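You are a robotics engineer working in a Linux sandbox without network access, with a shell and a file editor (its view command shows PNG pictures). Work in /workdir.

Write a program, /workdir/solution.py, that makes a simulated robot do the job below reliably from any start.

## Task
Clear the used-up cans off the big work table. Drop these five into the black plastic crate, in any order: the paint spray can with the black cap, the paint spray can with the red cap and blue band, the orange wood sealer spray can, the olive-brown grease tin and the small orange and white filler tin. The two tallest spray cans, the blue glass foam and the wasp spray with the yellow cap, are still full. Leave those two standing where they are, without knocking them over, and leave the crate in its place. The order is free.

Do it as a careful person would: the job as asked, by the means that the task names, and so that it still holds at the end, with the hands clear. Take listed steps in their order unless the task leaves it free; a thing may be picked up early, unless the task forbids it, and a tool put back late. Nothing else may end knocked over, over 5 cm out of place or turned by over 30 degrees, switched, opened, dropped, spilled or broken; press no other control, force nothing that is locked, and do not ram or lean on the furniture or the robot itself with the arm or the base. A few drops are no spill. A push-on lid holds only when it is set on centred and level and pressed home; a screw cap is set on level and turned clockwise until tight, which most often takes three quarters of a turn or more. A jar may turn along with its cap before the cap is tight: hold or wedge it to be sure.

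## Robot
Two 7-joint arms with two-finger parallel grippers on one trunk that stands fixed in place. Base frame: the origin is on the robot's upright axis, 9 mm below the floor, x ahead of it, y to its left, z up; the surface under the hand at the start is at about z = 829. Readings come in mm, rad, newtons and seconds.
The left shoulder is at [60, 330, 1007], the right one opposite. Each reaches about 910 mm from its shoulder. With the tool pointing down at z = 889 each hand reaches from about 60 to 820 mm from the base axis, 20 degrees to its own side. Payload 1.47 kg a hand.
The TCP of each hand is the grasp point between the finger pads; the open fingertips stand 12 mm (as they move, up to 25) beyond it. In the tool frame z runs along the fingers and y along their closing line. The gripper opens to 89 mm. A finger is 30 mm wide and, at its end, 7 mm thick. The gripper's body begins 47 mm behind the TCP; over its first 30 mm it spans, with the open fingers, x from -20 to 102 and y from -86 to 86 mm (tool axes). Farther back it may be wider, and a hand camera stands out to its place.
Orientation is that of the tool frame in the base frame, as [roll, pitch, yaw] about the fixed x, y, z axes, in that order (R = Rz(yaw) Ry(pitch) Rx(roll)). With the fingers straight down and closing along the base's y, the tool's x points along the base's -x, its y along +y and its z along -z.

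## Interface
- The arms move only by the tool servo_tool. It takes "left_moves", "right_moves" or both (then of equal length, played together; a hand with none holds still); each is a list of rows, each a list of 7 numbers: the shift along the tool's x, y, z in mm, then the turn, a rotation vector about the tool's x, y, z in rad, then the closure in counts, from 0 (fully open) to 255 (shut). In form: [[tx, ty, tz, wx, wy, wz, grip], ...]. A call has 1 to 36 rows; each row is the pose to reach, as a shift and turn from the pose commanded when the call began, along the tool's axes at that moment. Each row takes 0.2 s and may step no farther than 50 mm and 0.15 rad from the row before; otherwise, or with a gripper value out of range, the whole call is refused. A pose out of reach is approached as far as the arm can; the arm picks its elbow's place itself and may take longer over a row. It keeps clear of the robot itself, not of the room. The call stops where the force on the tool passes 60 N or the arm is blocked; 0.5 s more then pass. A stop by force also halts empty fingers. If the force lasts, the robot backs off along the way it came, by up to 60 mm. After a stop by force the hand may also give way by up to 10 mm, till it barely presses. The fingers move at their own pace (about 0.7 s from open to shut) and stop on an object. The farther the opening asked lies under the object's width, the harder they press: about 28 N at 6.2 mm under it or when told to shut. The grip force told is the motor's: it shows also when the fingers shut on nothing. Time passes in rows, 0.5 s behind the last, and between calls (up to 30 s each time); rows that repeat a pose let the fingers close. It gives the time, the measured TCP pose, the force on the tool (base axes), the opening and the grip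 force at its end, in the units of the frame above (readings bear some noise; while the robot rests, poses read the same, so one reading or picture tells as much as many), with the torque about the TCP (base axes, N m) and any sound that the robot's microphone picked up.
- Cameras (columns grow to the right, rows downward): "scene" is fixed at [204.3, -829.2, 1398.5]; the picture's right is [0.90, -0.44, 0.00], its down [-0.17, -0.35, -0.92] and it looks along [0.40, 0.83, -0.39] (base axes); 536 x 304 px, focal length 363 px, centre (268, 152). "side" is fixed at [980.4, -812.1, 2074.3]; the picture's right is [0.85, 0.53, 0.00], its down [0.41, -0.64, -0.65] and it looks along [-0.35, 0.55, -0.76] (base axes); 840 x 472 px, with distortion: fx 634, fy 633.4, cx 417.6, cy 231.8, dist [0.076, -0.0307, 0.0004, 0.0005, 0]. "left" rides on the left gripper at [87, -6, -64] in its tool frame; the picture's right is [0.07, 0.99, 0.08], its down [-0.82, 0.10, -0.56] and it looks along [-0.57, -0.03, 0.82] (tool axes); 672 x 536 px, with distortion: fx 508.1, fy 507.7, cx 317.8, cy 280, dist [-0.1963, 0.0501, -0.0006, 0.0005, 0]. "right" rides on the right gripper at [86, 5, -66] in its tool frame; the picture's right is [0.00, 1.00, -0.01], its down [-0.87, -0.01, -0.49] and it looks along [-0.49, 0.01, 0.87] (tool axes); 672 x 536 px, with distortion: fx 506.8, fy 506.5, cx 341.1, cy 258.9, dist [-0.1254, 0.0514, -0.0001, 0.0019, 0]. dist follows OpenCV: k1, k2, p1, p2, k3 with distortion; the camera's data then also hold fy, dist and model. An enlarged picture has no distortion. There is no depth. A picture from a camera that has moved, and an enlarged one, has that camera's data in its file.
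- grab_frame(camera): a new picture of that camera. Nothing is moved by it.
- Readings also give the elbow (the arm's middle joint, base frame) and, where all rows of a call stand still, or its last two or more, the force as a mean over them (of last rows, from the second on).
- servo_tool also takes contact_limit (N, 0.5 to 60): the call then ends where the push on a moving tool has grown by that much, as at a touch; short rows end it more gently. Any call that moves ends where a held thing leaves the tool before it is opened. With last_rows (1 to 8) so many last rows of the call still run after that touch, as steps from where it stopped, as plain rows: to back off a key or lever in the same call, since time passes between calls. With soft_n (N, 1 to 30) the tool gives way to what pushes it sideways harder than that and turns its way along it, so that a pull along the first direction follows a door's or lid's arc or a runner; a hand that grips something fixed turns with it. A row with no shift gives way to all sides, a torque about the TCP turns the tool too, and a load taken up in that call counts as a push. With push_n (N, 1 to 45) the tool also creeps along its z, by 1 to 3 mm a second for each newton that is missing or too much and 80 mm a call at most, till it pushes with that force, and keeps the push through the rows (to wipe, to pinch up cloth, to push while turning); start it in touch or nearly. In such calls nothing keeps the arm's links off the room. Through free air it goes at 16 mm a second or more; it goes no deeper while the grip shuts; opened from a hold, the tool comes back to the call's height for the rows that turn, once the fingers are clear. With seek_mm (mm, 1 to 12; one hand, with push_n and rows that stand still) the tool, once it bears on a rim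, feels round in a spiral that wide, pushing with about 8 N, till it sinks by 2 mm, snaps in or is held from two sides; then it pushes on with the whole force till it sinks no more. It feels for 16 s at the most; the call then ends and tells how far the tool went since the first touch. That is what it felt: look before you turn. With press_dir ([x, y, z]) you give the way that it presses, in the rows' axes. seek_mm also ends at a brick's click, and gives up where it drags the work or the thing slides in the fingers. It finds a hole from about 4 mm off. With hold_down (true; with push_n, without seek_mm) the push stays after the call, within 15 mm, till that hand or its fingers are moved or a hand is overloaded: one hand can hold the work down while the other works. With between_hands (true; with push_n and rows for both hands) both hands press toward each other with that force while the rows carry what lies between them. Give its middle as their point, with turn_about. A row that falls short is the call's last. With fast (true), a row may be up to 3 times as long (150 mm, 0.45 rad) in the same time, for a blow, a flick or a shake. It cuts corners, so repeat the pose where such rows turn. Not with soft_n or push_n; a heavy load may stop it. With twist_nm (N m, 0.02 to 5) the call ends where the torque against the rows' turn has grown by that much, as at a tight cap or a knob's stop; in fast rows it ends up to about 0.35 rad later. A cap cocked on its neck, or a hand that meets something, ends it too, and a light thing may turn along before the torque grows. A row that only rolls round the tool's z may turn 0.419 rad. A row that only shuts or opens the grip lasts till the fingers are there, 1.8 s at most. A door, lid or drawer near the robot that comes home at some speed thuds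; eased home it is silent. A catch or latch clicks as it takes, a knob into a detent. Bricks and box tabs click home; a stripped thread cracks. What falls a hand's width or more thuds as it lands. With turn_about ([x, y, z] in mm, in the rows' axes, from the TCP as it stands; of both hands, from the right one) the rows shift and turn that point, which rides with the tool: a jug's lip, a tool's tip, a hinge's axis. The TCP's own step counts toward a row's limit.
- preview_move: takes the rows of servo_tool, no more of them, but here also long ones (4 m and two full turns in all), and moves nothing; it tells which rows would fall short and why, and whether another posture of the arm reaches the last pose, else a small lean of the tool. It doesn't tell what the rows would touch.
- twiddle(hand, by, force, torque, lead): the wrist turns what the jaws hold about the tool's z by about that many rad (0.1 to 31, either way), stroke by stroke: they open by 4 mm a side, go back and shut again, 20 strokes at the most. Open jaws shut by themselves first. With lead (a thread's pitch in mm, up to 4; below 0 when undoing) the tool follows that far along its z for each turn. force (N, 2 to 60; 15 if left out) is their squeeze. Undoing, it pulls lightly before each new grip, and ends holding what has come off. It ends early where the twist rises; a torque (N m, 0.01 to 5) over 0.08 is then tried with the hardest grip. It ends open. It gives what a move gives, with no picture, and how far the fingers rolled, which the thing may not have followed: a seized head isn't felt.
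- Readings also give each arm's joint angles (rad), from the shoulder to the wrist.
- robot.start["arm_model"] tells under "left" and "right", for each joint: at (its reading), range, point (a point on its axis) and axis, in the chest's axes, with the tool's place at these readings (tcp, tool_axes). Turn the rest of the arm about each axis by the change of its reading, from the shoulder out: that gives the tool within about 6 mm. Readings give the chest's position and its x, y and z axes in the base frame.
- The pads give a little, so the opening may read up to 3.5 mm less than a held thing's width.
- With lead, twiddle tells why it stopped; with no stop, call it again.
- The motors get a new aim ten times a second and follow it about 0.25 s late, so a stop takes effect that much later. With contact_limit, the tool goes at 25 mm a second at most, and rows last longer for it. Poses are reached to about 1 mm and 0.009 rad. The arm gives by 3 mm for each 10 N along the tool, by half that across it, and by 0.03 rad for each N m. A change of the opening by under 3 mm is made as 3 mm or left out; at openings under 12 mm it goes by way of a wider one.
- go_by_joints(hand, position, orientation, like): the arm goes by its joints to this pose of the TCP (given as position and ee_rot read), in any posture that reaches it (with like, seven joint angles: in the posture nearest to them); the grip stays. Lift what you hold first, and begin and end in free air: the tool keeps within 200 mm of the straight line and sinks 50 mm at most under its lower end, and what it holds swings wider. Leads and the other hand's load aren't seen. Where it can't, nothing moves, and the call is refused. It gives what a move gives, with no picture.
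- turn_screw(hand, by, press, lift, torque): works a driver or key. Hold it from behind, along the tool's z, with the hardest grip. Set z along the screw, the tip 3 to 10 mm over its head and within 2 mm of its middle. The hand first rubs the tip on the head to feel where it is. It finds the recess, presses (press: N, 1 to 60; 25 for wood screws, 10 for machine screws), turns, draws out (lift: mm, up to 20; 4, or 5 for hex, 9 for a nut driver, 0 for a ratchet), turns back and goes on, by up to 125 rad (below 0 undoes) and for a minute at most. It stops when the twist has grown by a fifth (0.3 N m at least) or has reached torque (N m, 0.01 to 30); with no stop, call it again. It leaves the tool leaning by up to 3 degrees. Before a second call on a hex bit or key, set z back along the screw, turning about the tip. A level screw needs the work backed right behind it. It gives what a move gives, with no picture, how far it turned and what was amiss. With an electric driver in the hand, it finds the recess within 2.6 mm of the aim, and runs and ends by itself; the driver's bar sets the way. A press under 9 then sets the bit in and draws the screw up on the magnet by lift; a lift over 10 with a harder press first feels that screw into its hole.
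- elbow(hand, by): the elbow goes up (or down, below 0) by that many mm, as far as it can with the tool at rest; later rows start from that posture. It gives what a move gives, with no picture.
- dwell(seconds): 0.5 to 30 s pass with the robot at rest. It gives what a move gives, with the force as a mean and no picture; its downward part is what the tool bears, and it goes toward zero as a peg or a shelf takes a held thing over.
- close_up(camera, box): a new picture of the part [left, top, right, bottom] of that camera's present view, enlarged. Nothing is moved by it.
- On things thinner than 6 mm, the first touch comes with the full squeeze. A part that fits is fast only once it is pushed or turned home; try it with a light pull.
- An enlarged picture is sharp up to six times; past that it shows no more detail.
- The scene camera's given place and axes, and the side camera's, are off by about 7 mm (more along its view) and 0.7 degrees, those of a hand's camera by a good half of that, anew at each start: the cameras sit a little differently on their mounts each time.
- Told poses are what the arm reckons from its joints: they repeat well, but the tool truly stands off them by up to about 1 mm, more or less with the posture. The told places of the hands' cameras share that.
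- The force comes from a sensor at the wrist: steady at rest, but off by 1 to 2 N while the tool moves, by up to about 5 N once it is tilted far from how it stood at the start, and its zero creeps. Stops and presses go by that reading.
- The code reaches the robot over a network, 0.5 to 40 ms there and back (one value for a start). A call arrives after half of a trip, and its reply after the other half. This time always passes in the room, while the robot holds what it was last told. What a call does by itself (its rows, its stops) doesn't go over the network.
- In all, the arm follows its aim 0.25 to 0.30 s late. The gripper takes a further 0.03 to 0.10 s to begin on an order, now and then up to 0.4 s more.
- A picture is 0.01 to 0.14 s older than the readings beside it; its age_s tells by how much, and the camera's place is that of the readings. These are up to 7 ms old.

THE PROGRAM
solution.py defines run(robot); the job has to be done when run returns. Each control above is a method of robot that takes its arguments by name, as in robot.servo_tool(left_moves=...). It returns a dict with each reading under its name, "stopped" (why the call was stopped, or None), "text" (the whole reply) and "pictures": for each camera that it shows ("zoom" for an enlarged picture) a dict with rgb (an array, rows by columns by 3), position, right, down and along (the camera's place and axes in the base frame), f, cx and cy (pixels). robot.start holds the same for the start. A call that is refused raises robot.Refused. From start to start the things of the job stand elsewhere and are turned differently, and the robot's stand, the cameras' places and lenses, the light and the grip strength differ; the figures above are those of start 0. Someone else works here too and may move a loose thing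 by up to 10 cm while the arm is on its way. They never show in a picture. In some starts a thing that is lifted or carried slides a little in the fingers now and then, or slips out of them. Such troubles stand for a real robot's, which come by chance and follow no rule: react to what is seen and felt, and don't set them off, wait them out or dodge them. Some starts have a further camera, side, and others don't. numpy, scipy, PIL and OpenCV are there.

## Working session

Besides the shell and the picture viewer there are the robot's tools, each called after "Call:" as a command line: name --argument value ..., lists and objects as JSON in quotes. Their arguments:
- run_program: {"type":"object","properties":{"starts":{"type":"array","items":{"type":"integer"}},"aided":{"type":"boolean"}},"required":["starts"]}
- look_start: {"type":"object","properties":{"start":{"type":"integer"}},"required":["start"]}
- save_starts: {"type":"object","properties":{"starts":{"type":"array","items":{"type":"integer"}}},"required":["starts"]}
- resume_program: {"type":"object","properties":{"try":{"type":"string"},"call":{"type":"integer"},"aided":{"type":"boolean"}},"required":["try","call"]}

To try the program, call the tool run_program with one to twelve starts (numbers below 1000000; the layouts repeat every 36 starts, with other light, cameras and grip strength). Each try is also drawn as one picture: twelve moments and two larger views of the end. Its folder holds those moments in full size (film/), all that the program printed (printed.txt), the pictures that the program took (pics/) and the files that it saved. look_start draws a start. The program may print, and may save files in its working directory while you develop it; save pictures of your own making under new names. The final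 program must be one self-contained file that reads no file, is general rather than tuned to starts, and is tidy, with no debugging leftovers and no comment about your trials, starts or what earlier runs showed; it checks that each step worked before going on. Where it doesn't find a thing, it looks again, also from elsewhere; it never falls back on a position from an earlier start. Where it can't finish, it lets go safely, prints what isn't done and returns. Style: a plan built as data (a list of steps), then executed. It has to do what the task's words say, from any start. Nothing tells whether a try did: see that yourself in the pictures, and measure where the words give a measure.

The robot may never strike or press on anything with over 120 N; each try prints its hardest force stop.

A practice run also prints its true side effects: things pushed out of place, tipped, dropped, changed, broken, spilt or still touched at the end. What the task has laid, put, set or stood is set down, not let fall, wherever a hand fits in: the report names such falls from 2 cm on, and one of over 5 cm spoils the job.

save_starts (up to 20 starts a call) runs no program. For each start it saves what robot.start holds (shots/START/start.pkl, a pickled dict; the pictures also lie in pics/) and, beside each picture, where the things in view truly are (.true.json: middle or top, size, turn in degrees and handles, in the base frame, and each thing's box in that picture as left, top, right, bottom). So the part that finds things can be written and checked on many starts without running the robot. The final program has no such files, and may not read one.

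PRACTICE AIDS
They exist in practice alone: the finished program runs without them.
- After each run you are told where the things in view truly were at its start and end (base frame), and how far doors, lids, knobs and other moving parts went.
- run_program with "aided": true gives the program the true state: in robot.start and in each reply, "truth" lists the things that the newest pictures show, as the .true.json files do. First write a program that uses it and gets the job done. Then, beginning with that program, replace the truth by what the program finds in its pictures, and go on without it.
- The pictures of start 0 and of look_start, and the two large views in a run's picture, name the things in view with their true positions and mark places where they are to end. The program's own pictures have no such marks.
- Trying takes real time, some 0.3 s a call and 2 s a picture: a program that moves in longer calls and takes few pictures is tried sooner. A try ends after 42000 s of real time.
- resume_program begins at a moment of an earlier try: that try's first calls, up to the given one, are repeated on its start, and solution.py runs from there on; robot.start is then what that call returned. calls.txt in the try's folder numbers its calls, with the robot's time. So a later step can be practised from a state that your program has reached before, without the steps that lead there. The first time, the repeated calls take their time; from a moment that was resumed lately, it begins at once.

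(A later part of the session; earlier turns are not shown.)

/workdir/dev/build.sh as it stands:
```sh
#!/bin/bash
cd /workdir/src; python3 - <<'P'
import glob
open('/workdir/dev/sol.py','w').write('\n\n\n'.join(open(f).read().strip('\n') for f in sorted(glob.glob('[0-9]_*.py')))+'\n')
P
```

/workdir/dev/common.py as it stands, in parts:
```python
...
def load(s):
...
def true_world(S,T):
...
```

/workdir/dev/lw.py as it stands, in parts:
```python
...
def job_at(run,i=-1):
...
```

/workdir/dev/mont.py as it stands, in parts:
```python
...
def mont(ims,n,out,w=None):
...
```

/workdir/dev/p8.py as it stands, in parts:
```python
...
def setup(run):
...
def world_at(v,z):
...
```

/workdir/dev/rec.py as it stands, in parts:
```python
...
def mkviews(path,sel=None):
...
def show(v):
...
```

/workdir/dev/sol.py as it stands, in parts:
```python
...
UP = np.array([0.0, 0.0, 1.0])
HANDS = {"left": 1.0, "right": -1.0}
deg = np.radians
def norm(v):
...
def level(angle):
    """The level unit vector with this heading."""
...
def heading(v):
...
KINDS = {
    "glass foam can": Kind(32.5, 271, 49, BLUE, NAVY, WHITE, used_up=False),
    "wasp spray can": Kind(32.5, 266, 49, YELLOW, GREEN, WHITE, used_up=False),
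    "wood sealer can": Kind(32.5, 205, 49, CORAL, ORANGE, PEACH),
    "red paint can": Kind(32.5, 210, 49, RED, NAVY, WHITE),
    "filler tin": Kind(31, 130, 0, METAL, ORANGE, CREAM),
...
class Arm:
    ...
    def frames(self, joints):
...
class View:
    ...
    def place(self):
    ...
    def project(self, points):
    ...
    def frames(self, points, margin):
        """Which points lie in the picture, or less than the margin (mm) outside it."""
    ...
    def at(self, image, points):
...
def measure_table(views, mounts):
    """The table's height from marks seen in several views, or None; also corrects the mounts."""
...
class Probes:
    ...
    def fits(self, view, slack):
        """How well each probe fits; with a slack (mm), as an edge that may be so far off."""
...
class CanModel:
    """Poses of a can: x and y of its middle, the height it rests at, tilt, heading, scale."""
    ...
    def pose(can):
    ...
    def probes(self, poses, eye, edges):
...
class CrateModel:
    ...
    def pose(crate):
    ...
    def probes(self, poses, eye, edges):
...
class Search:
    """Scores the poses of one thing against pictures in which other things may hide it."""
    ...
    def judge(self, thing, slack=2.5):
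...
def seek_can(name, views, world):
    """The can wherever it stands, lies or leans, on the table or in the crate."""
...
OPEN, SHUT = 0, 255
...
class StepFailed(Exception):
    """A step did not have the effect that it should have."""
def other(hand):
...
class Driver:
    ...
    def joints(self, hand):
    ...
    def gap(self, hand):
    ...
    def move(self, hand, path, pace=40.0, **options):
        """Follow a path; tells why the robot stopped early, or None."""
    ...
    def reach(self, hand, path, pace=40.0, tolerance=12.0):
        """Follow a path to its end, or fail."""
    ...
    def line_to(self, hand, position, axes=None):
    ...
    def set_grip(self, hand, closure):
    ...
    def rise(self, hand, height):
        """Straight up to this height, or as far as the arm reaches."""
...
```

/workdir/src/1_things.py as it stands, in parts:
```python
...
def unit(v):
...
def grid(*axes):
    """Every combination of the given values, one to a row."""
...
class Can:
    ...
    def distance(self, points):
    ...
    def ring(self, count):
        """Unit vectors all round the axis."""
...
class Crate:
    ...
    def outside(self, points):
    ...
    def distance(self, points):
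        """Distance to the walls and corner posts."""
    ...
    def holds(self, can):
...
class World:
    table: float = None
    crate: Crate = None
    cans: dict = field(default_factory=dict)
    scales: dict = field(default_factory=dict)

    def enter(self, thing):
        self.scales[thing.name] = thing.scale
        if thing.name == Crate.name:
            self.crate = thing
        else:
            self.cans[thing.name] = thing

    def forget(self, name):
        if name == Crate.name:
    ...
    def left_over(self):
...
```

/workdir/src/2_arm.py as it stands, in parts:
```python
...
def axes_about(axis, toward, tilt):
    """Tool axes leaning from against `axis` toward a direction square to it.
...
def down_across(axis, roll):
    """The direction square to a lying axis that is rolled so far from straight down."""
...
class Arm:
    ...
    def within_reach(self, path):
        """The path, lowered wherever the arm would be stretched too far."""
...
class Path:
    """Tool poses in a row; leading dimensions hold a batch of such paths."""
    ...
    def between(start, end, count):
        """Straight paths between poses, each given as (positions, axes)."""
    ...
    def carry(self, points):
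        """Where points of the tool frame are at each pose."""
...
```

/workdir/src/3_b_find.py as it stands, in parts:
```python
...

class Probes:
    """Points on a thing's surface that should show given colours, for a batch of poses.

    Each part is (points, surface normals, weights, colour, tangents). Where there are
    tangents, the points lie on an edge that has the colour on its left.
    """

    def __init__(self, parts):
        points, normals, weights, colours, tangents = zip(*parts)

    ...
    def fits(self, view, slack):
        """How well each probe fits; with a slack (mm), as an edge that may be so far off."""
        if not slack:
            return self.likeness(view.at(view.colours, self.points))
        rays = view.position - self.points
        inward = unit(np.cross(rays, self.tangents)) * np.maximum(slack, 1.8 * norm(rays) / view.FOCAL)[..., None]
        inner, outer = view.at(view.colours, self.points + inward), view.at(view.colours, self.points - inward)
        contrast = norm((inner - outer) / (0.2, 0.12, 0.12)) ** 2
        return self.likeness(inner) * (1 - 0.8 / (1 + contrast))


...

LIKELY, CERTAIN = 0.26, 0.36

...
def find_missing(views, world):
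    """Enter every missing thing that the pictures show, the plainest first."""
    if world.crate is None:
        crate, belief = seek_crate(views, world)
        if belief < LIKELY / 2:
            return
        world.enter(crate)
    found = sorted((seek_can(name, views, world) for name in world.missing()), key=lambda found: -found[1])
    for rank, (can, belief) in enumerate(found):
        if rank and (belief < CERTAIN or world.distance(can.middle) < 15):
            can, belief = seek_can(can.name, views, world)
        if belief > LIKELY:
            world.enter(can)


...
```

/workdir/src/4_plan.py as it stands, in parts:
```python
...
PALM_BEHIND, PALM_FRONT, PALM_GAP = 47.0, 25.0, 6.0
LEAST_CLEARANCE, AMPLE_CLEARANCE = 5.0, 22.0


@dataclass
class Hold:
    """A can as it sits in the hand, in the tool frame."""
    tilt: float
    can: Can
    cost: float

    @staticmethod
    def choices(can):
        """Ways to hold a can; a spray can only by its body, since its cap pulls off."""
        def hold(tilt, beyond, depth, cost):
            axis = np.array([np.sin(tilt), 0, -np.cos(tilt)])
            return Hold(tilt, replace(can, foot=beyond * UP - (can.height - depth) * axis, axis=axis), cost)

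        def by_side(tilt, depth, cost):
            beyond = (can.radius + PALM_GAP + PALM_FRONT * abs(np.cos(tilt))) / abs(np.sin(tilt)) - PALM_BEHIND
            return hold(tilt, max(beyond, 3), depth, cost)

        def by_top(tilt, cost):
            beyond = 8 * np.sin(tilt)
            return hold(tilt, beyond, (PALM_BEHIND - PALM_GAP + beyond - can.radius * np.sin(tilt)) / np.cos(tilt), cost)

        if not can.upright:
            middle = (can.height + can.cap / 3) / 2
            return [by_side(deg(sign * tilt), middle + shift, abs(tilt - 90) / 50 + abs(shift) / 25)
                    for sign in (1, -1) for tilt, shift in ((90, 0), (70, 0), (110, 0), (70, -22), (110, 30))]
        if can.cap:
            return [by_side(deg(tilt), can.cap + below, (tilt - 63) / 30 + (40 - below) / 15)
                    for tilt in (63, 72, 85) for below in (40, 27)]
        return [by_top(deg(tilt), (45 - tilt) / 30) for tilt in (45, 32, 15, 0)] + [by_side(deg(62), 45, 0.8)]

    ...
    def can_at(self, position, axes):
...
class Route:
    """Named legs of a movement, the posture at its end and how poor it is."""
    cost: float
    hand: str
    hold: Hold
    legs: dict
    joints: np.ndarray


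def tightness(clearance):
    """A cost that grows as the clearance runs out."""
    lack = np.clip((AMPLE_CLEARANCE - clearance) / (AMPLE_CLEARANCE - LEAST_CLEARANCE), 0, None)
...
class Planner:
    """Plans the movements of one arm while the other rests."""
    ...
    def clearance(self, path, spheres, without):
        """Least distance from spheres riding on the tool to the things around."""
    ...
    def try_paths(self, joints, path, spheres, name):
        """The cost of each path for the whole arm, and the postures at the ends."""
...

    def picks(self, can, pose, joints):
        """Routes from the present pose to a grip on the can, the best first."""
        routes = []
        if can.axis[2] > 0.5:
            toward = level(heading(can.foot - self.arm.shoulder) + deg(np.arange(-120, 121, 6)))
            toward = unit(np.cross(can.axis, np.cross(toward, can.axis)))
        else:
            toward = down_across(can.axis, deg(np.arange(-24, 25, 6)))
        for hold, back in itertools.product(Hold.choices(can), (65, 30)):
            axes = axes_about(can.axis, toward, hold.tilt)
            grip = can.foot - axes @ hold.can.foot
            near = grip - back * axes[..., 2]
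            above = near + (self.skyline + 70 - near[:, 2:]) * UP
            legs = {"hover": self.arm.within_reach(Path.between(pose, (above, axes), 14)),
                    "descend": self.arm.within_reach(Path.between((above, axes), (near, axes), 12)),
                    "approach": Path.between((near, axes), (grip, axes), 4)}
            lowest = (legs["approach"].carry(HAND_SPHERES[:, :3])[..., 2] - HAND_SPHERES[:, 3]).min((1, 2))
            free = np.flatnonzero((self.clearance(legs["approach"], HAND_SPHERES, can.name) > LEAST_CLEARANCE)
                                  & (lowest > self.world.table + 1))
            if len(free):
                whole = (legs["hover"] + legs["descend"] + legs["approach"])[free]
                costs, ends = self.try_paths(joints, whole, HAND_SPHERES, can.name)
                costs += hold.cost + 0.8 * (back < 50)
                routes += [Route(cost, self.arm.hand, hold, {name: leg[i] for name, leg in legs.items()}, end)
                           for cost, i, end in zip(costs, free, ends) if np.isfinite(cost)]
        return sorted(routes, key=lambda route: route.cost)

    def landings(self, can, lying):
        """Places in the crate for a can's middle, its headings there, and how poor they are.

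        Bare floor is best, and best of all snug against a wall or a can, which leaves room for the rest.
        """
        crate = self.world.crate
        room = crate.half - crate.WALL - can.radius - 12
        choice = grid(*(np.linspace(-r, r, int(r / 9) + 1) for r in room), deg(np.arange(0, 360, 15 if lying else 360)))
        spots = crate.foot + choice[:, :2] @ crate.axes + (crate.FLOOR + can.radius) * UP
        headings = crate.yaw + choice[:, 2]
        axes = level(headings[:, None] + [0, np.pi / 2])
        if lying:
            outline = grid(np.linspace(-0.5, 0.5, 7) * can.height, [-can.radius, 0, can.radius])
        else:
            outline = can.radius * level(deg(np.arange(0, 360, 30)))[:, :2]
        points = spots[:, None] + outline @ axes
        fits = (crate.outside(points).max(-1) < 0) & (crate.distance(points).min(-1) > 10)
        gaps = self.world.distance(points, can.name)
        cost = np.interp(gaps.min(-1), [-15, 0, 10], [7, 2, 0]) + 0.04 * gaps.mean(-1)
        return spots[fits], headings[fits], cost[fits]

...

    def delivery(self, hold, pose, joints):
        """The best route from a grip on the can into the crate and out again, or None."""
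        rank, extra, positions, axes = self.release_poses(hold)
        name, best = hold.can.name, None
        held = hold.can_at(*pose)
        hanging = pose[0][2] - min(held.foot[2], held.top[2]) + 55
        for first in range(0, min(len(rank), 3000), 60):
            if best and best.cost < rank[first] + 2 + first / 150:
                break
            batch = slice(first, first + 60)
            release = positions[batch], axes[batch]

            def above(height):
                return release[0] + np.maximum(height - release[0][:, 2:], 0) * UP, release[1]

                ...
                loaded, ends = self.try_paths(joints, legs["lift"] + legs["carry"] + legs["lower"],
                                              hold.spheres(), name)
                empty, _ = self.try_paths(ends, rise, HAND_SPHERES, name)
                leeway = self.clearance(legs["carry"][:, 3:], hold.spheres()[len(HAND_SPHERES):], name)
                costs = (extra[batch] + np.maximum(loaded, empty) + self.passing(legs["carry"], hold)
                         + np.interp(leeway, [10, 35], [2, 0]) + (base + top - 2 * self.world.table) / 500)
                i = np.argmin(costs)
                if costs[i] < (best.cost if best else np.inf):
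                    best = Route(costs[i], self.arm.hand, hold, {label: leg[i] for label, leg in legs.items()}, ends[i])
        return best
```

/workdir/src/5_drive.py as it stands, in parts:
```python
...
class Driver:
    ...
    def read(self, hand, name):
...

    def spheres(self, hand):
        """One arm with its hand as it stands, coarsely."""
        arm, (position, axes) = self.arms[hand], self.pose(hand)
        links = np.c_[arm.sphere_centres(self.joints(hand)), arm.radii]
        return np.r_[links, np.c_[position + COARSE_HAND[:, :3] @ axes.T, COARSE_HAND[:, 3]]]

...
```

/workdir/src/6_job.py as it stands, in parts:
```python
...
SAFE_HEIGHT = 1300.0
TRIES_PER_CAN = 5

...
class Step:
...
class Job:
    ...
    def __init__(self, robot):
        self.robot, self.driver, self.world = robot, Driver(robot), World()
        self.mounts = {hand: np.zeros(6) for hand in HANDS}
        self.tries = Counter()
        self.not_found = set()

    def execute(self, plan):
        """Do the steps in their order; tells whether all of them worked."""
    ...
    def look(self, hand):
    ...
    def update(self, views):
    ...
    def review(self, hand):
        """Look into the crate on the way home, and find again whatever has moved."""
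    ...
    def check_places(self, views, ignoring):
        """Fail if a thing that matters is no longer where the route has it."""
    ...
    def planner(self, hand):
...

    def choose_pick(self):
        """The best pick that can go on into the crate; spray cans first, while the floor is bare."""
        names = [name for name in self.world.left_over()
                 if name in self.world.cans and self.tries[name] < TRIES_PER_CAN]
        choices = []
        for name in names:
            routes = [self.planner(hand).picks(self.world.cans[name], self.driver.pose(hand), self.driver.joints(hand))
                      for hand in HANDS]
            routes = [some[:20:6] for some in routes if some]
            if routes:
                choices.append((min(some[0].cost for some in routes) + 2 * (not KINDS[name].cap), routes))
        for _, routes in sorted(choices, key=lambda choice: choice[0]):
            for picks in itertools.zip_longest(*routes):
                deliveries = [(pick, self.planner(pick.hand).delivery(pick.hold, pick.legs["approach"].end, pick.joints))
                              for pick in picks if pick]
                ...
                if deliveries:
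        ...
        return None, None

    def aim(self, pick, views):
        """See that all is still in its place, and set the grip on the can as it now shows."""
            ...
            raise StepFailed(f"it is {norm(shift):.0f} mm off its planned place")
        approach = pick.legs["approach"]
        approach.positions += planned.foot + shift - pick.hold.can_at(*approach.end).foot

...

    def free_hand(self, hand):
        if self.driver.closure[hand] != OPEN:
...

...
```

View /workdir/dev/v.png

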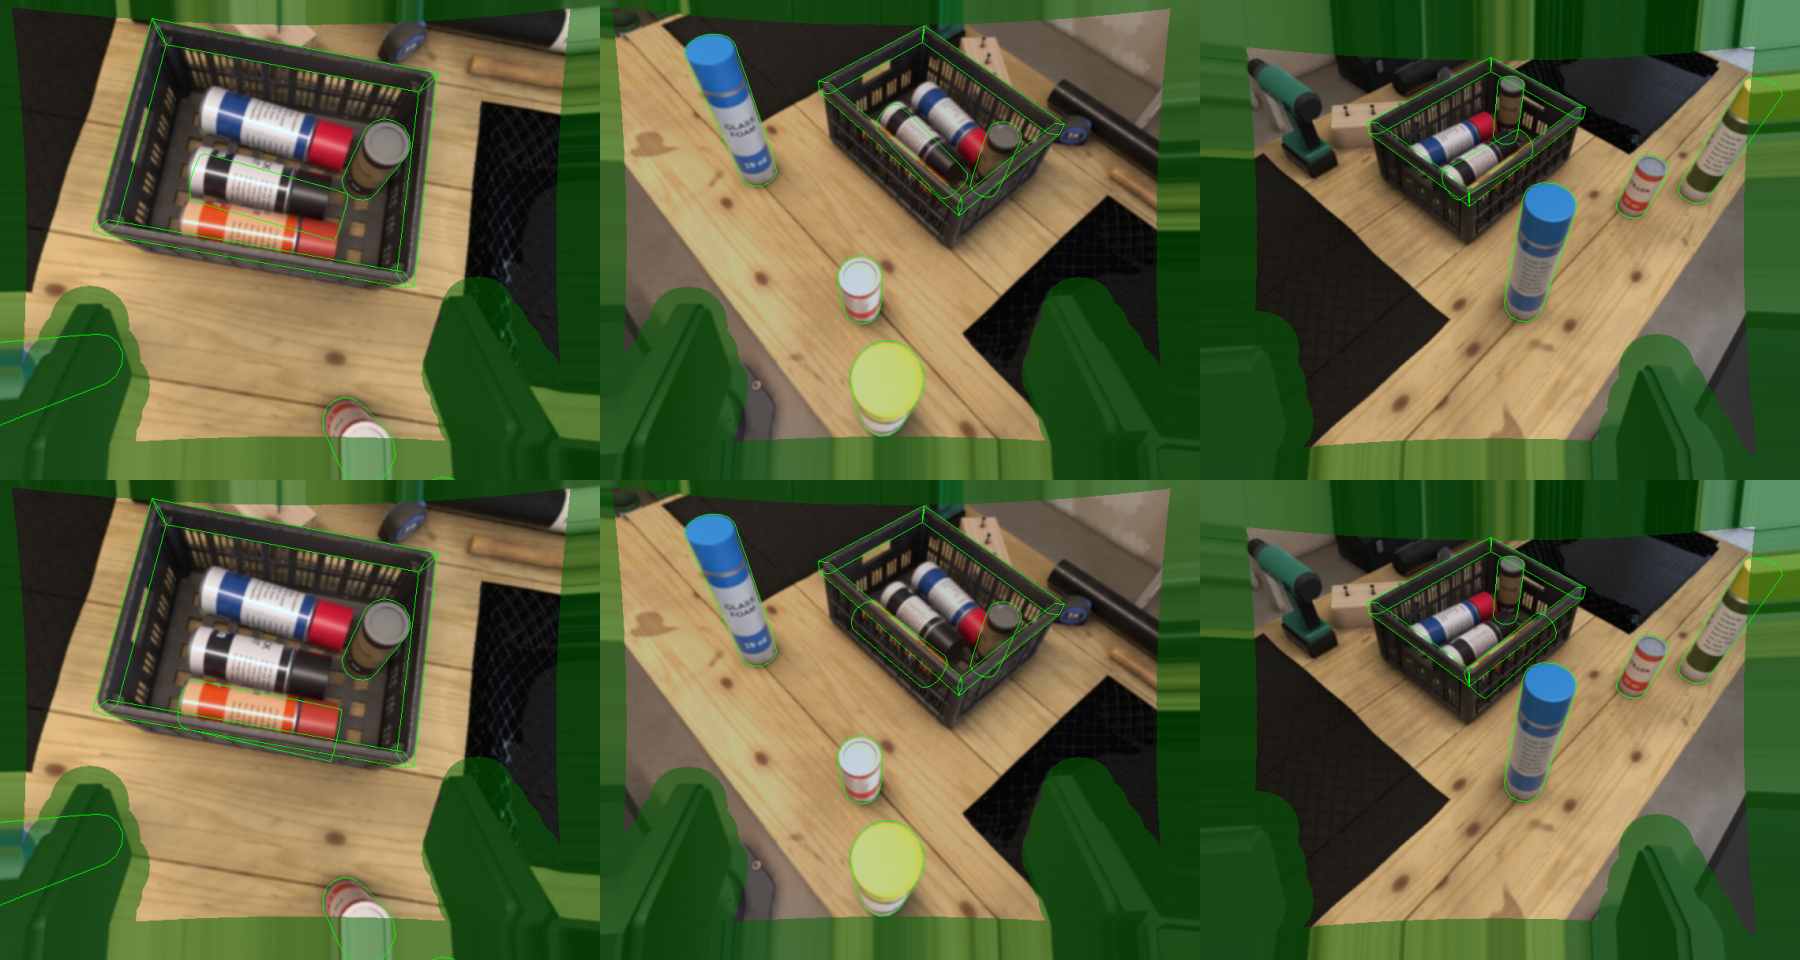

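```bash
cd /workdir/dev && cat > p9.py <<'E'
from p8 import *
V,z=setup('013_start10'); w=world_at(V[50],z); w0=world_at(V[14],z); w.scales=w0.scales; VV=V[47:50]; out=[]
for n in ('red paint can','black paint can'):
    t=time.time(); c,m=seek_can(n,VV,w); se=Search(n,VV,w); print(n,m,c.middle,c.axis,c.scale,se.judge(c),time.time()-t)
    for v,cov in se.views[:2]:
        P=se.model.probes(CanModel.pose(c)[None],v.position,True); f=P.fits(v,2.5)[0]; wt=(P.weights*(P.points[...,2]>v.at(cov,P.points)))[0]
        px=v.project(P.points[0]); c0=(v.project(c.middle)-130).astype(int)
        im=cv2.resize(show(v)[c0[1]:c0[1]+260,c0[0]:c0[0]+260],None,fx=3,fy=3)
        for p,a,b in zip(px,f,wt):
            if b>.1: cv2.circle(im,((p-c0)*3+1).astype(int).tolist(),4,(0,int(255*a),int(255*(1-a))),-1)
        out.append(im)
    v=VV[0]; P=se.model.probes(CanModel.pose(c)[None],v.position,False); print(v.at(v.colours,P.points),P.means)
mont(out,2,'v.png',600)
E
python3 p9.py
```

```text
red paint can 0.23024258 [907.77 -71.59 874.43] [-0.08 -1.   -0.01] 1.0622456220324903 (np.float32(0.52740765), np.float32(0.59240067)) 1.7445683479309082
[[[-0.21  0.49 -0.39]
  [-0.14 -0.28 -0.67]
  [ 0.51 -0.22 -0.34]
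  [ 0.07  0.46 -0.38]]] [[[-0.72  0.9  -0.28]
  [-0.11 -0.27 -0.57]
  [ 0.38 -0.11 -0.24]
  [-0.31  0.9  -0.28]]]
black paint can 0.22814113 [819.87 -67.11 872.11] [-0.16 -0.99  0.03] 1.0540061996063956 (np.float32(0.52355456), np.float32(0.5977699)) 1.628582239151001
[[[-0.91 -0.11 -0.33]
  [-0.49 -0.09 -0.31]
  [ 0.54 -0.25 -0.37]
  [-0.83 -0.12 -0.3 ]]] [[[-1.04 -0.06 -0.19]
  [-0.62 -0.06 -0.19]
  [ 0.4  -0.11 -0.24]
  [-0.62 -0.06 -0.19]]]
```

View /workdir/dev/v.png

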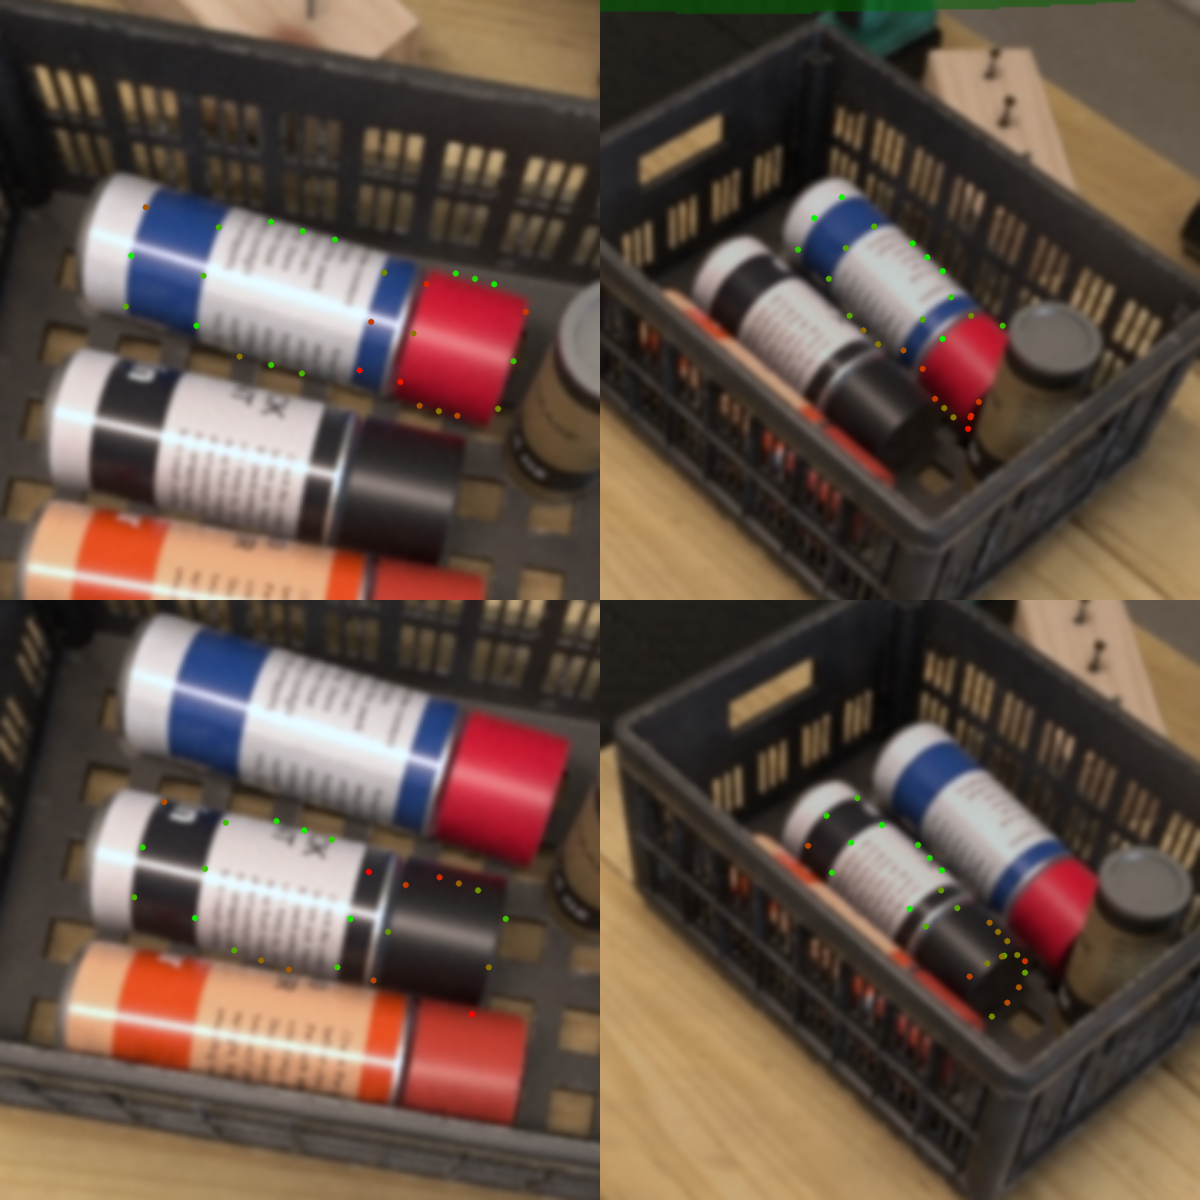

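```bash
cd /workdir/dev && cat > p10.py <<'E'
from p8 import *
import sol
D=[]
for run in ('013_start10','013_start11','013_start12','013_start2','013_start3','013_start4','013_start8','013_start9'):
    am,R=pickle.load(open(f'../runs/{run}/rec.pkl','rb')); k=iter(range(999))
    V,m=mkviews(f'../runs/{run}/rec.pkl',lambda r:next(k)<15); z=measure_table(V[:14],list(m.values())); [v.place() for v in V]
    w=world_at(V[14],z)
    for n,c in w.cans.items():
        se=Search(n,V[:14],w); body=c.height-c.cap; h=np.arange(0,1.15,.004)*body; acc=np.zeros(len(h)); cnt=np.zeros(len(h))
        for v,cov in se.views:
            for a in deg([-30,-15,0,15,30]):
                p=c.foot+h[:,None]*UP+c.radius*level(heading(v.position-c.foot)+a)
                ok=(p[:,2]>v.at(cov,p))&v.frames(p,0)
                g=norm((v.at(v.colours,p+1.5*UP)-v.at(v.colours,p-1.5*UP))/(0.2,.12,.12)); acc+=g*ok; cnt+=ok
        g=np.convolve(acc/np.maximum(cnt,1),np.hanning(9),'same'); f=h/body
        D.append((n,c.scale,*[f[(f>a)&(f<b)][np.argmax(g[(f>a)&(f<b)])] for a,b in ((.1,.22),(.33,.43),(.8,.91),(.93,1.05))]))
for n in KINDS:
    A=np.array([d[1:] for d in D if d[0]==n]); print(n,np.median(A,0).round(3).tolist(),A.std(0).round(3).tolist())
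E
python3 p10.py; grep -h Could ../runs/01[123]_start{0,3,8}/printed.txt 2>/dev/null | cut -c1-150
```

```text
glass foam can [0.982, 0.164, 0.38, 0.886, 1.012] [0.041, 0.003, 0.003, 0.002, 0.002]
wasp spray can [0.983, 0.168, 0.38, 0.884, 1.012] [0.042, 0.002, 0.002, 0.002, 0.003]
wood sealer can [0.979, 0.178, 0.384, 0.882, 0.96] [0.041, 0.006, 0.003, 0.005, 0.028]
red paint can [0.974, 0.172, 0.382, 0.884, 1.024] [0.044, 0.009, 0.007, 0.003, 0.002]
filler tin [0.996, 0.192, 0.382, 0.892, 0.978] [0.006, 0.01, 0.01, 0.006, 0.008]
black paint can [0.977, 0.18, 0.384, 0.878, 1.024] [0.041, 0.006, 0.003, 0.004, 0.004]
grease tin [0.998, 0.186, 0.392, 0.892, 0.98] [0.003, 0.016, 0.008, 0.007, 0.007]
fil r 0.4/6.8 f65U Could not carry the filler tin: stopped in row 6 (right hand): the held thing left the tool; the commanded pose is now the measured
gre r 0.4/5.1 f80U Could not lift the grease tin: stopped in row 10 (right hand): the held thing left the tool; the commanded pose is now the measured
fil r 0.6/7.2 f100U Could not lift the filler tin: stopped in row 7 (right hand): the held thing left the tool; the commanded pose is now the measured
woo r 0.5/7.8 f160 Could not lift the wood sealer can: stopped in row 9 (right hand): the held thing left the tool; the commanded pose is now the meas
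```

```bash
cd /workdir/src && python3 - <<'E'
def sub(f,a,b):
    s=open(f).read(); assert s.count(a)==1,(f,a,s.count(a)); open(f,'w').write(s.replace(a,b))
# things
sub('1_things.py','''    scales: dict = field(default_factory=dict)
''','''    scales: dict = field(default_factory=dict)
    dropped_in: set = field(default_factory=set)
''')
# find
sub('3_b_find.py','LIKELY, CERTAIN = 0.26, 0.36','FAINT, LIKELY, CERTAIN = 0.15, 0.26, 0.36')
sub('3_b_find.py','if belief < LIKELY / 2:','if belief < FAINT:')
sub('3_b_find.py','''        if belief > LIKELY:
            world.enter(can)
''','''        expected = can.name in world.dropped_in and world.crate.holds(can)
        if belief > (FAINT if expected else LIKELY):
            world.enter(can)
''')
open('3_b_find.py','a').write('''


def measure_slide(view, can):
    """How far a spray can has slid down in the hand that took the picture.

    The camera sits right over the cap, whose far rim sinks in the picture as the can slides.
    """
    depths = np.arange(66)
    away = unit(np.cross(can.axis, np.cross(can.top - view.position, can.axis)))
    spokes = level(deg(np.arange(-24, 25, 8)))[:, :2] @ [away, np.cross(can.axis, away)]
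    rims = can.top + can.radius * spokes[:, None] - depths[:, None] * can.axis
    smooth = cv2.blur(view.colours, (5, 5))
    outer, inner = rims + 1.5 * can.axis, rims - 1.5 * can.axis
    edges = view.at(view.clear, outer) & (norm((view.at(smooth, outer) - view.at(smooth, inner)) / CONTRAST) > 1.1)
    return float(np.median((edges * depths).max(-1)))
''')
sub('3_b_find.py','/ (0.2, 0.12, 0.12)) ** 2','/ CONTRAST) ** 2')
sub('3_b_find.py','''
class Probes:''','''
CONTRAST = (0.2, 0.12, 0.12)


class Probes:''')
# plan
sub('4_plan.py','''LEAST_CLEARANCE, AMPLE_CLEARANCE = 5.0, 22.0
''','''LEAST_CLEARANCE, AMPLE_CLEARANCE = 5.0, 22.0
FINGERTIP, ROLL_STROKE, LIFT_OFF = 12.0, 24.0, 25.0
''')
sub('4_plan.py','''    cost: float

    @staticmethod
    def choices''','''    cost: float
    sound: bool = True

    @staticmethod
    def choices''')
sub('4_plan.py','''            return [by_side(deg(sign * tilt), middle + shift, abs(tilt - 90) / 50 + abs(shift) / 25)
                    for sign in (1, -1) for tilt, shift in ((90, 0), (70, 0), (110, 0), (70, -22), (110, 30))]
''','''            return [by_side(deg(sign * (90 + lean)), middle + shift, abs(lean) / 40 + abs(shift) / 20)
                    for sign, lean, shift in grid([1, -1], [-38, -20, 0, 20, 38], [-42, -22, 0, 22, 42, 58])
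                    if can.cap + 20 < middle + shift < can.height - 20 and lean * shift >= 0]
''')
sub('4_plan.py','for tilt in (63, 72, 85)','for tilt in (63, 69, 75)')
s=open('4_plan.py').read()
a=s.index('    def picks('); b=s.index('    def landings(')
s=s[:a]+'''    def approaches(self, hold, goals, back, pose, joints):
        """Routes from the present pose down to these tool poses, the last bit along the fingers."""
        positions, axes = goals
        near = positions - back * axes[..., 2], axes
        approach = Path.between(near, goals, 4)
        lowest = (approach.carry(HAND_SPHERES[:, :3])[..., 2] - HAND_SPHERES[:, 3]).min((1, 2))
        free = np.flatnonzero((self.clearance(approach, HAND_SPHERES, hold.can.name) > LEAST_CLEARANCE)
                              & (lowest > self.world.table + 1))
        if not len(free):
            return []
        above = near[0] + (self.skyline + 70 - near[0][:, 2:]) * UP, axes
        legs = {"hover": self.arm.within_reach(Path.between(pose, above, 14)),
                "descend": self.arm.within_reach(Path.between(above, near, 12)), "approach": approach}
        costs, ends = self.try_paths(joints, (legs["hover"] + legs["descend"] + approach)[free],
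                                     HAND_SPHERES, hold.can.name)
        costs += hold.cost + 0.8 * (back < 50)
        return [Route(cost, self.arm.hand, hold, {label: leg[i] for label, leg in legs.items()}, end)
                for cost, i, end in zip(costs, free, ends) if np.isfinite(cost)]

    def picks(self, can, pose, joints):
        """Routes to a grip on the can, the best first."""
        routes = []
        if can.axis[2] > 0.5:
            toward = level(heading(can.foot - self.arm.shoulder) + deg(np.arange(-120, 121, 6)))
            toward = unit(np.cross(can.axis, np.cross(toward, can.axis)))
        else:
            toward = down_across(can.axis, deg(np.arange(-24, 25, 6)))
        for hold, back in itertools.product(sorted(Hold.choices(can), key=lambda hold: hold.cost), (65, 30)):
            if sum(route.cost < hold.cost + 0.6 for route in routes) < 20:
                axes = axes_about(can.axis, toward, hold.tilt)
                routes += self.approaches(hold, (can.foot - axes @ hold.can.foot, axes), back, pose, joints)
        return sorted(routes, key=lambda route: route.cost)

    def rolls(self, can, pose, joints):
        """Routes that roll a lying can out into the open under the fingertips, the best first."""
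        side, core = unit(np.cross(can.axis, UP)), np.linspace(can.foot, can.top, 5)
        ahead = max(side, -side, key=lambda way: self.world.distance(core + ROLL_STROKE * way, can.name).min())
        if self.world.distance(core + ROLL_STROKE * ahead, can.name)[1:-1].min() < can.radius:
            return []
        leans, places = grid(deg([-36, -28, -20, -12, 12, 20, 28, 36]), np.linspace(58, can.height - 58, 5)).T
        axes = axes_about(np.cross(ahead, can.axis) * np.sign(ahead @ side), -ahead, leans)
        forward = axes[..., 0] * np.sign(axes[..., 0] @ ahead)[:, None]
        touch = (can.foot + places[:, None] * can.axis - (can.radius + FINGERTIP) * axes[..., 2]
                 - ROLL_STROKE / 2 * forward)
        routes = []
        for route in self.approaches(Hold(0, can, 0), (touch - 8 * axes[..., 2], axes), 30, pose, joints):
            position, axes = route.legs["approach"].end
            stroke = ROLL_STROKE * (ahead + axes[:, 0] * np.sign(axes[:, 0] @ ahead))
            route.legs["roll"] = Path.between((position, axes), (position + stroke, axes), 4)
            route.cost += self.try_paths(route.joints, route.legs["roll"][None], HAND_SPHERES, can.name)[0][0]
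            routes += [route] * int(np.isfinite(route.cost))
        return sorted(routes, key=lambda route: route.cost)

'''+s[b:]
s=s.replace('''    def delivery(self, hold, pose, joints):''','''    def ease_off(self, hold, pose):
        """The pose a little above a grip, shifted away from whatever the can lies against."""
        spans, angles = grid([0, 7, 14, 21], deg(np.arange(0, 360, 20))).T
        eased = Path.between(pose, (pose[0] + spans[:, None] * level(angles) + LIFT_OFF * UP, pose[1]), 1)
        best = np.argmin(tightness(self.clearance(eased, hold.spheres(), hold.can.name)) + spans / 7)
        return self.arm.within_reach(eased[best])

    def delivery(self, hold, pose, joints):''')
s=s.replace('''        name, best = hold.can.name, None
        held =''','''        name, best = hold.can.name, None
        ease = self.ease_off(hold, pose)
        pose = ease.end
        held =''')
s=s.replace('''                    best = Route(costs[i], self.arm.hand, hold, {label: leg[i] for label, leg in legs.items()}, ends[i])
''','''                    legs = {"ease": ease, **{label: leg[i] for label, leg in legs.items()}}
                    best = Route(costs[i], self.arm.hand, hold, legs, ends[i])
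''')
open('4_plan.py','w').write(s)
# drive
sub('5_drive.py','''    def spheres(self, hand):''','''    def load(self, hand):
        """The downward force on the tool, as a mean."""
        self.readings = self.robot.dwell(seconds=0.5)
        return -self.read(hand, "mean force")[2]

    def spheres(self, hand):''')
E
cd ../dev; grep -n "mean force" -r ../runs/*/printed.txt *.py | head -3
```

```text
../runs/003_start0/printed.txt:66:left_mean force: [0.0, 0.32, 0.29]
../runs/003_start0/printed.txt:75:right_mean force: [-0.06, 0.47, -0.94]
```

```bash
cd /workdir/src && python3 - <<'E'
def sub(f,a,b):
    s=open(f).read(); assert s.count(a)==1,(f,a,s.count(a)); open(f,'w').write(s.replace(a,b))
sub('4_plan.py','axes_about(np.cross(ahead, can.axis) * np.sign(ahead @ side), -ahead, leans)','axes_about(np.cross(side, can.axis), -ahead, leans)')
f='6_job.py'
sub(f,'TRIES_PER_CAN = 5','TRIES_PER_CAN = 10\nLEAST_WEIGHT = 1.0')
sub(f,'''        self.not_found = set()
''','''        self.not_found = set()
        self.tare = 0.0
''')
s=open(f).read()
a=s.index('    def choose_pick('); b=s.index('    def aim(')
s=s[:a]+'''    def waiting(self):
        """The used-up cans that are seen outside the crate and not given up."""
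        return [self.world.cans[name] for name in self.world.left_over()
                if name in self.world.cans and self.tries[name] < TRIES_PER_CAN]

    def routes_by_hand(self, kind, can):
        routes = [kind(self.planner(hand), can, self.driver.pose(hand), self.driver.joints(hand)) for hand in HANDS]
        return [some for some in routes if some]

    def choose_pick(self):
        """The best pick that can go on into the crate; spray cans first, while the floor is bare."""
        choices = [(min(some[0].cost for some in routes) + 2 * (not can.cap), routes)
                   for can in self.waiting() if (routes := self.routes_by_hand(Planner.picks, can))]
        for _, routes in sorted(choices, key=lambda choice: choice[0]):
            for picks in itertools.zip_longest(*(some[:20:6] for some in routes)):
                pairs = [(pick, self.planner(pick.hand).delivery(pick.hold, pick.legs["approach"].end, pick.joints))
                         for pick in picks if pick]
                pairs = [pair for pair in pairs if pair[1]]
                if pairs:
                    return min(pairs, key=lambda pair: pair[0].cost + pair[1].cost)
        return None, None

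    def choose_roll(self):
        routes = [some[0] for can in self.waiting() if abs(can.axis[2]) < 0.2
                  for some in self.routes_by_hand(Planner.rolls, can)]
        if not routes:
            raise StepFailed("no hand can get at what is left")
        return min(routes, key=lambda route: route.cost)

'''+s[b:]
a=s.index('        approach = pick.legs["approach"]\n        approach.positions'); b=s.index('    def free_hand(')
s=s[:a]+'''        pick.correction = shift

    def close_in(self, route):
        approach = route.legs["approach"]
        approach.positions += route.correction
        self.driver.reach(route.hand, approach, pace=15)
        self.world.forget(route.hold.can.name)

    def holds(self, route):
        return abs(self.driver.gap(route.hand) + 1 - 2 * route.hold.can.radius) < 8

    def check_grip(self, route):
        if not self.holds(route):
            raise StepFailed(f"the fingers are {self.driver.gap(route.hand):.0f} mm apart")

    def grip(self, pick):
        self.tare = self.driver.load(pick.hand)
        self.driver.set_grip(pick.hand, SHUT)
        self.check_grip(pick)

    def touch(self, hand):
        position, axes = self.driver.pose(hand)
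        path = self.driver.line_to(hand, position + 16 * axes[:, 2])
        if not self.driver.move(hand, path, pace=1.5, contact_limit=3):
            raise StepFailed("the fingers met nothing")

    def roll(self, route):
        stroke = route.legs["roll"].end[0] - route.legs["approach"].end[0] + route.correction
        path = self.driver.line_to(route.hand, self.driver.pose(route.hand)[0] + stroke)
        if stopped := self.driver.move(route.hand, path, pace=4, push_n=5):
            raise StepFailed(stopped)

    def reaching_plan(self, route):
        hand, name, views = route.hand, route.hold.can.name, []
        return [
            Step(f"go above the {name}", self.driver.reach, (hand, route.legs["hover"])),
            Step(f"aim at the {name}", self.aim, (route, views)),
            Step(f"go down to the {name}", self.driver.reach, (hand, route.legs["descend"], 30)),
            Step(f"aim at the {name}", self.aim, (route, views)),
            Step(f"close in on the {name}", self.close_in, (route,)),
        ]

    def picking_plan(self, pick):
        return self.reaching_plan(pick) + [Step(f"grip the {pick.hold.can.name}", self.grip, (pick,))]

    def rolling_plan(self, route):
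        return self.reaching_plan(route) + [
            Step(f"touch the {route.hold.can.name}", self.touch, (route.hand,)),
            Step(f"roll the {route.hold.can.name} clear", self.roll, (route,)),
        ]

    # Delivering

    def check_load(self, route):
        """Feel and see that a lifted can is all there and sits in the hand as it did."""
        self.check_grip(route)
        hold, can = route.hold, route.hold.can_at(*self.driver.pose(route.hand))
        if not (can.cap and can.upright and 0 < hold.tilt < deg(80)):
            return
        if self.driver.load(route.hand) - self.tare < LEAST_WEIGHT:
            hold.sound = False
            raise StepFailed("its weight isn't in the hand")
        slide = measure_slide(self.look(route.hand), can)
        if slide > 12:
            hold.can = replace(hold.can, foot=hold.can.foot - slide * hold.can.axis)
            hold.sound = hold.can.top @ hold.can.axis > can.cap + 16
            raise StepFailed(f"it slid {slide:.0f} mm in the fingers")

    def check_crate(self, hand):
        self.check_places([self.look(other(hand))], ignoring=KINDS)

    def lower(self, hand, path):
        """Go down gently; after a touch, go back up a little."""
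        if self.driver.move(hand, path, pace=20, contact_limit=8):
            self.driver.rise(hand, self.driver.pose(hand)[0][2] + 12)

    def set_down(self, hand, pose):
        """Go down till the table bears the can; that also seats a cap that has come loose."""
        self.driver.move(hand, self.driver.line_to(hand, *pose), pace=15, contact_limit=12)

    def let_go(self, hand):
        self.driver.set_grip(hand, OPEN)
        if self.driver.gap(hand) < 78:
            raise StepFailed("the fingers didn't open")

    def drop(self, route):
        self.let_go(route.hand)
        self.world.dropped_in.add(route.hold.can.name)

    def delivery_plan(self, route):
        hand, name = route.hand, route.hold.can.name
        return [
            Step(f"ease the {name} up", self.driver.reach, (hand, route.legs["ease"], 7)),
            Step(f"hold the {name}", self.check_load, (route,)),
            Step(f"lift the {name}", self.driver.reach, (hand, route.legs["lift"], 30)),
            Step(f"hold the {name}", self.check_load, (route,)),
            Step(f"carry the {name}", self.driver.reach, (hand, route.legs["carry"], 35)),
            Step(f"hold the {name}", self.check_grip, (route,)),
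            Step("aim at the crate", self.check_crate, (hand,)),
            Step(f"lower the {name}", self.lower, (hand, route.legs["lower"])),
            Step(f"hold the {name}", self.check_grip, (route,)),
            Step("aim at the crate", self.check_crate, (hand,)),
            Step(f"drop the {name}", self.drop, (route,)),
            Step("leave the crate", self.driver.reach, (hand, route.legs["rise"], 30)),
        ]

    def putting_back_plan(self, pick):
        hand, name, grip = pick.hand, pick.hold.can.name, pick.legs["approach"].end
        now = self.driver.pose(hand)
        near = np.r_[grip[0][:2], min(now[0][2], grip[0][2] + 110)], grip[1]
        back = Path.between(now, near, 8)
        if norm((now[0] - grip[0])[:2]) > 30:
            high, above = ((np.r_[position[:2], SAFE_HEIGHT], axes) for position, axes in (now, grip))
            back = Path.between(now, high, 8) + Path.between(high, above, 16) + Path.between(above, near, 8)
        return [
            Step(f"carry the {name} back", self.driver.reach, (hand, self.driver.arms[hand].within_reach(back), 25)),
            Step(f"set the {name} down", self.set_down, (hand, grip)),
            Step(f"let go of the {name}", self.let_go, (hand,)),
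        ]

    def deliver(self, pick, route):
        """Take the can into the crate, by a new route after a hitch; if that can't be done, put it back."""
        hand = pick.hand
        for _ in range(3):
            if self.execute(self.delivery_plan(route)) or not self.holds(pick):
                return
            if not pick.hold.sound:
                break
            if self.world.crate is None or self.world.crate.outside(self.driver.pose(hand)[0]) < 0:
                self.driver.rise(hand, route.legs["carry"].end[0][2])
            self.update([self.look(other(hand))])
            route = self.world.crate and self.planner(hand).delivery(
                pick.hold, self.driver.pose(hand), self.driver.joints(hand))
            if not route:
                break
        self.execute(self.putting_back_plan(pick))

    # The whole

    def clear_next_can(self):
        """Take one can into the crate or, if none can be gripped, roll one to where it can."""
        if not self.waiting():
            return
        route, delivery = self.choose_pick()
        if route is None:
            route = self.choose_roll()
            self.execute(self.rolling_plan(route))
        elif self.execute(self.picking_plan(route)):
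            self.deliver(route, delivery)
            self.world.forget(route.hold.can.name)
        self.tries[route.hold.can.name] += 1
        self.free_hand(route.hand)
        self.review(route.hand)

'''+s[b:]
open(f,'w').write(s)
sub('4_plan.py','''    joints: np.ndarray


def tight''','''    joints: np.ndarray
    correction: np.ndarray = None


def tight''')
sub('4_plan.py','"""Named legs of a movement, the posture at its end and how poor it is."""','"""Named legs of a movement, how poor it is, the posture at its end and a shift from a closer look."""')
E
cd ../dev && ./build.sh && cat > mc.py <<'E'
from lw import *
import time,sys
for run in ('013_start3','013_start8'):
    j=job_at(run); t=time.time(); p,r=j.choose_pick(); print(run,p and (p.hand,p.cost,r.cost,np.degrees(p.hold.tilt),r.legs['ease'].end[0]-p.legs['approach'].end[0]),time.time()-t)
    t=time.time()
    try: r=j.choose_roll(); print('roll',r.hand,r.cost,r.legs['roll'].end[1].round(2).tolist(),time.time()-t)
    except StepFailed as e: print(e)
E
python3 mc.py
```

```text
013_start3 ('right', np.float64(2.55396595980159), np.float64(12.732084479730434), np.float64(-90.0), array([-13.16,  -4.79,  25.  ])) 5.311744213104248
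no hand can get at what is left
013_start8 ('right', np.float64(0.5452497373475933), np.float64(11.261682849839165), np.float64(90.0), array([21.,  0., 25.])) 3.9195570945739746
roll left 1.393738758340391 [[-0.98, -0.06, -0.21], [-0.06, 1.0, -0.01], [0.21, -0.0, -0.98]] 0.2731974124908447
```

```bash
cd /workdir/dev && cat common.py | head -30; cat > mc.py <<'E'
from lw import *
import time,sys,sol as S
from common import load,true_world
rng=np.random.default_rng(int(sys.argv[1]))
j=job_at('013_start3')
for it in range(int(sys.argv[2])):
    s=rng.integers(26); d,T=load(s); w=true_world(S,T); j.world=w; n=rng.choice(USED_UP); c=w.cans[n]
    for m in USED_UP: w.cans.pop(m)
    mode=rng.choice(['wall','wall','can'])
    for _ in range(100000):
        a=level(w.crate.yaw+rng.integers(4)*np.pi/2+rng.normal()*.08 if mode=='wall' else np.float64(rng.uniform(0,7)))
        m=np.r_[rng.uniform(330,w.crate.foot[0]),rng.uniform(-550,450),w.table+c.radius]; c2=replace(c,axis=a,foot=m-a*c.height/2)
        P=(np.linspace(c2.foot,c2.top,9)[:,None]+c.radius*c2.ring(12)).reshape(-1,3)
        dc=w.crate.outside(P).min(); dk=min(k.distance(P).min() for k in w.cans.values())
        if min(dc,dk)>0 and (dc if mode=='wall' else dk)<4: break
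    w.cans[n]=c2; out=[]; t=time.time()
    for k in range(5):
        p,r=j.choose_pick()
        if p: out.append(f'pick {p.cost:.1f}/{r.cost:.1f}'); break
        try: r=j.choose_roll()
        except StepFailed: out.append('STUCK'); break
        mv=r.legs['roll'].end[0]-r.legs['approach'].end[0]; mv[2]=0; c2.foot=c2.foot+24*unit(mv); out.append(f'roll {r.cost:.1f}')
    print(s,n[:3],mode,m[:2].round(),int(dc),int(dk),out,int(time.time()-t),flush=True)
E
python3 mc.py 1 20 > /tmp/a & python3 mc.py 2 20; wait; cat /tmp/a
```

```text
import pickle, json, numpy as np
def load(s):
    d=pickle.load(open(f'/workdir/shots/{s}/start.pkl','rb'))
    d.update(d['pictures']); T={}
    caps=[]
    import glob
    for f in sorted(glob.glob(f'/workdir/shots/{s}/pics/*.true.json')):
        for t in json.load(open(f))['things']:
            if t['name']=='spray can cap': caps.append(t)
            else: T[t['name']]=t
    for n,t in T.items():
        t['top']=t['foot_top_z'][1]
        for c in caps:
            if np.hypot(c['centre'][0]-t['centre'][0],c['centre'][1]-t['centre'][1])<5: t['top']=c['foot_top_z'][1]; t['cap']=c
    return d,T

def true_world(S,T):
    z=T['scrap crate']['foot_top_z'][0]; c=T['scrap crate']
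    w=S.World(z,S.Crate(np.array([*c['centre'][:2],z]),np.radians(c['yaw']),c['size'][0]/400))
    sc=T['glass foam can']['size'][2]/254.5
    for n in S.KINDS:
        w.cans[n]=S.Can(n,np.array([*T[n]['centre'][:2],z]),S.UP,sc if S.KINDS[n].cap else 1.)
    return w
21 red wall [674. 125.] 3 116 ['pick 1.7/9.5'] 14
9 fil wall [657.  -8.] 0 11 ['pick 3.8/8.2'] 1
19 woo can [ 678. -353.] 48 2 ['pick 2.5/8.9'] 2
8 bla can [537. -57.] 13 3 ['pick 2.3/6.3'] 1
15 red wall [745. 310.] 1 18 ['pick 4.9/7.6'] 11
21 woo wall [ 704. -173.] 1 28 ['roll 2.3', 'pick 3.2/9.3'] 2
7 bla wall [ 650. -396.] 2 127 ['pick 0.4/8.1'] 2
6 red can [465. -86.] 91 1 ['pick 1.0/6.5'] 3
23 woo wall [615. 235.] 2 84 ['pick 0.4/8.2'] 2
24 red can [386. 316.] 253 1 ['pick 2.4/7.9'] 2
3 woo wall [772. 136.] 2 358 ['pick 0.9/9.1'] 1
16 woo can [559. 240.] 111 1 ['pick 1.4/10.6'] 14
16 gre wall [ 694. -289.] 2 197 ['pick 2.6/7.9'] 1
5 fil wall [640. -14.] 0 54 ['STUCK'] 0
0 gre wall [700. -78.] 2 80 ['roll 1.4', 'roll 1.4', 'pick 4.8/8.6'] 2
15 gre wall [605. 252.] 3 9 ['roll 1.5', 'pick 3.8/8.1'] 3
15 bla can [558. 206.] 31 3 ['pick 0.5/7.6'] 3
2 woo wall [ 621. -113.] 0 5 ['pick 5.7/10.9'] 1
23 fil wall [ 731. -271.] 2 19 ['STUCK'] 0
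20 woo wall [602.  97.] 0 121 ['pick 1.3/9.2'] 5
12 fil can [457. 219.] 201 2 ['pick 0.9/7.2'] 2
24 gre wall [800. 247.] 0 241 ['STUCK'] 0
11 red can [ 523. -211.] 84 0 ['pick 0.4/10.8'] 5
12 gre wall [667.  13.] 2 70 ['roll 1.4', 'roll 1.4', 'pick 2.3/8.0'] 4
10 bla can [569. 189.] 50 0 ['pick 2.4/9.1'] 1
5 gre can [366. 182.] 225 3 ['pick 0.8/8.8'] 3
6 fil wall [738. 117.] 3 341 ['pick 1.2/8.2'] 2
20 woo wall [671. 136.] 2 37 ['roll 1.4', 'pick 2.8/8.2'] 4
2 woo can [ 617. -174.] 79 0 ['pick 4.9/8.7'] 1
3 woo wall [804.  62.] 1 323 ['STUCK'] 0
9 fil wall [691.  26.] 1 58 ['STUCK'] 0
12 woo can [ 548. -259.] 157 2 ['pick 0.8/9.4'] 3
22 gre can [507. 194.] 170 2 ['pick 1.1/11.4'] 1
12 bla wall [648. 263.] 2 206 ['pick 0.5/8.4'] 3
10 gre wall [617. -35.] 0 83 ['pick 0.8/6.5'] 2
16 red wall [ 688. -266.] 3 182 ['pick 3.5/8.2'] 1
2 fil wall [765. 273.] 1 162 ['STUCK'] 0
20 gre can [722. 338.] 56 0 ['STUCK'] 0
16 bla wall [ 627. -139.] 3 253 ['pick 0.6/8.2'] 1
23 bla can [ 642. -426.] 133 3 ['pick 0.5/9.3'] 2
```

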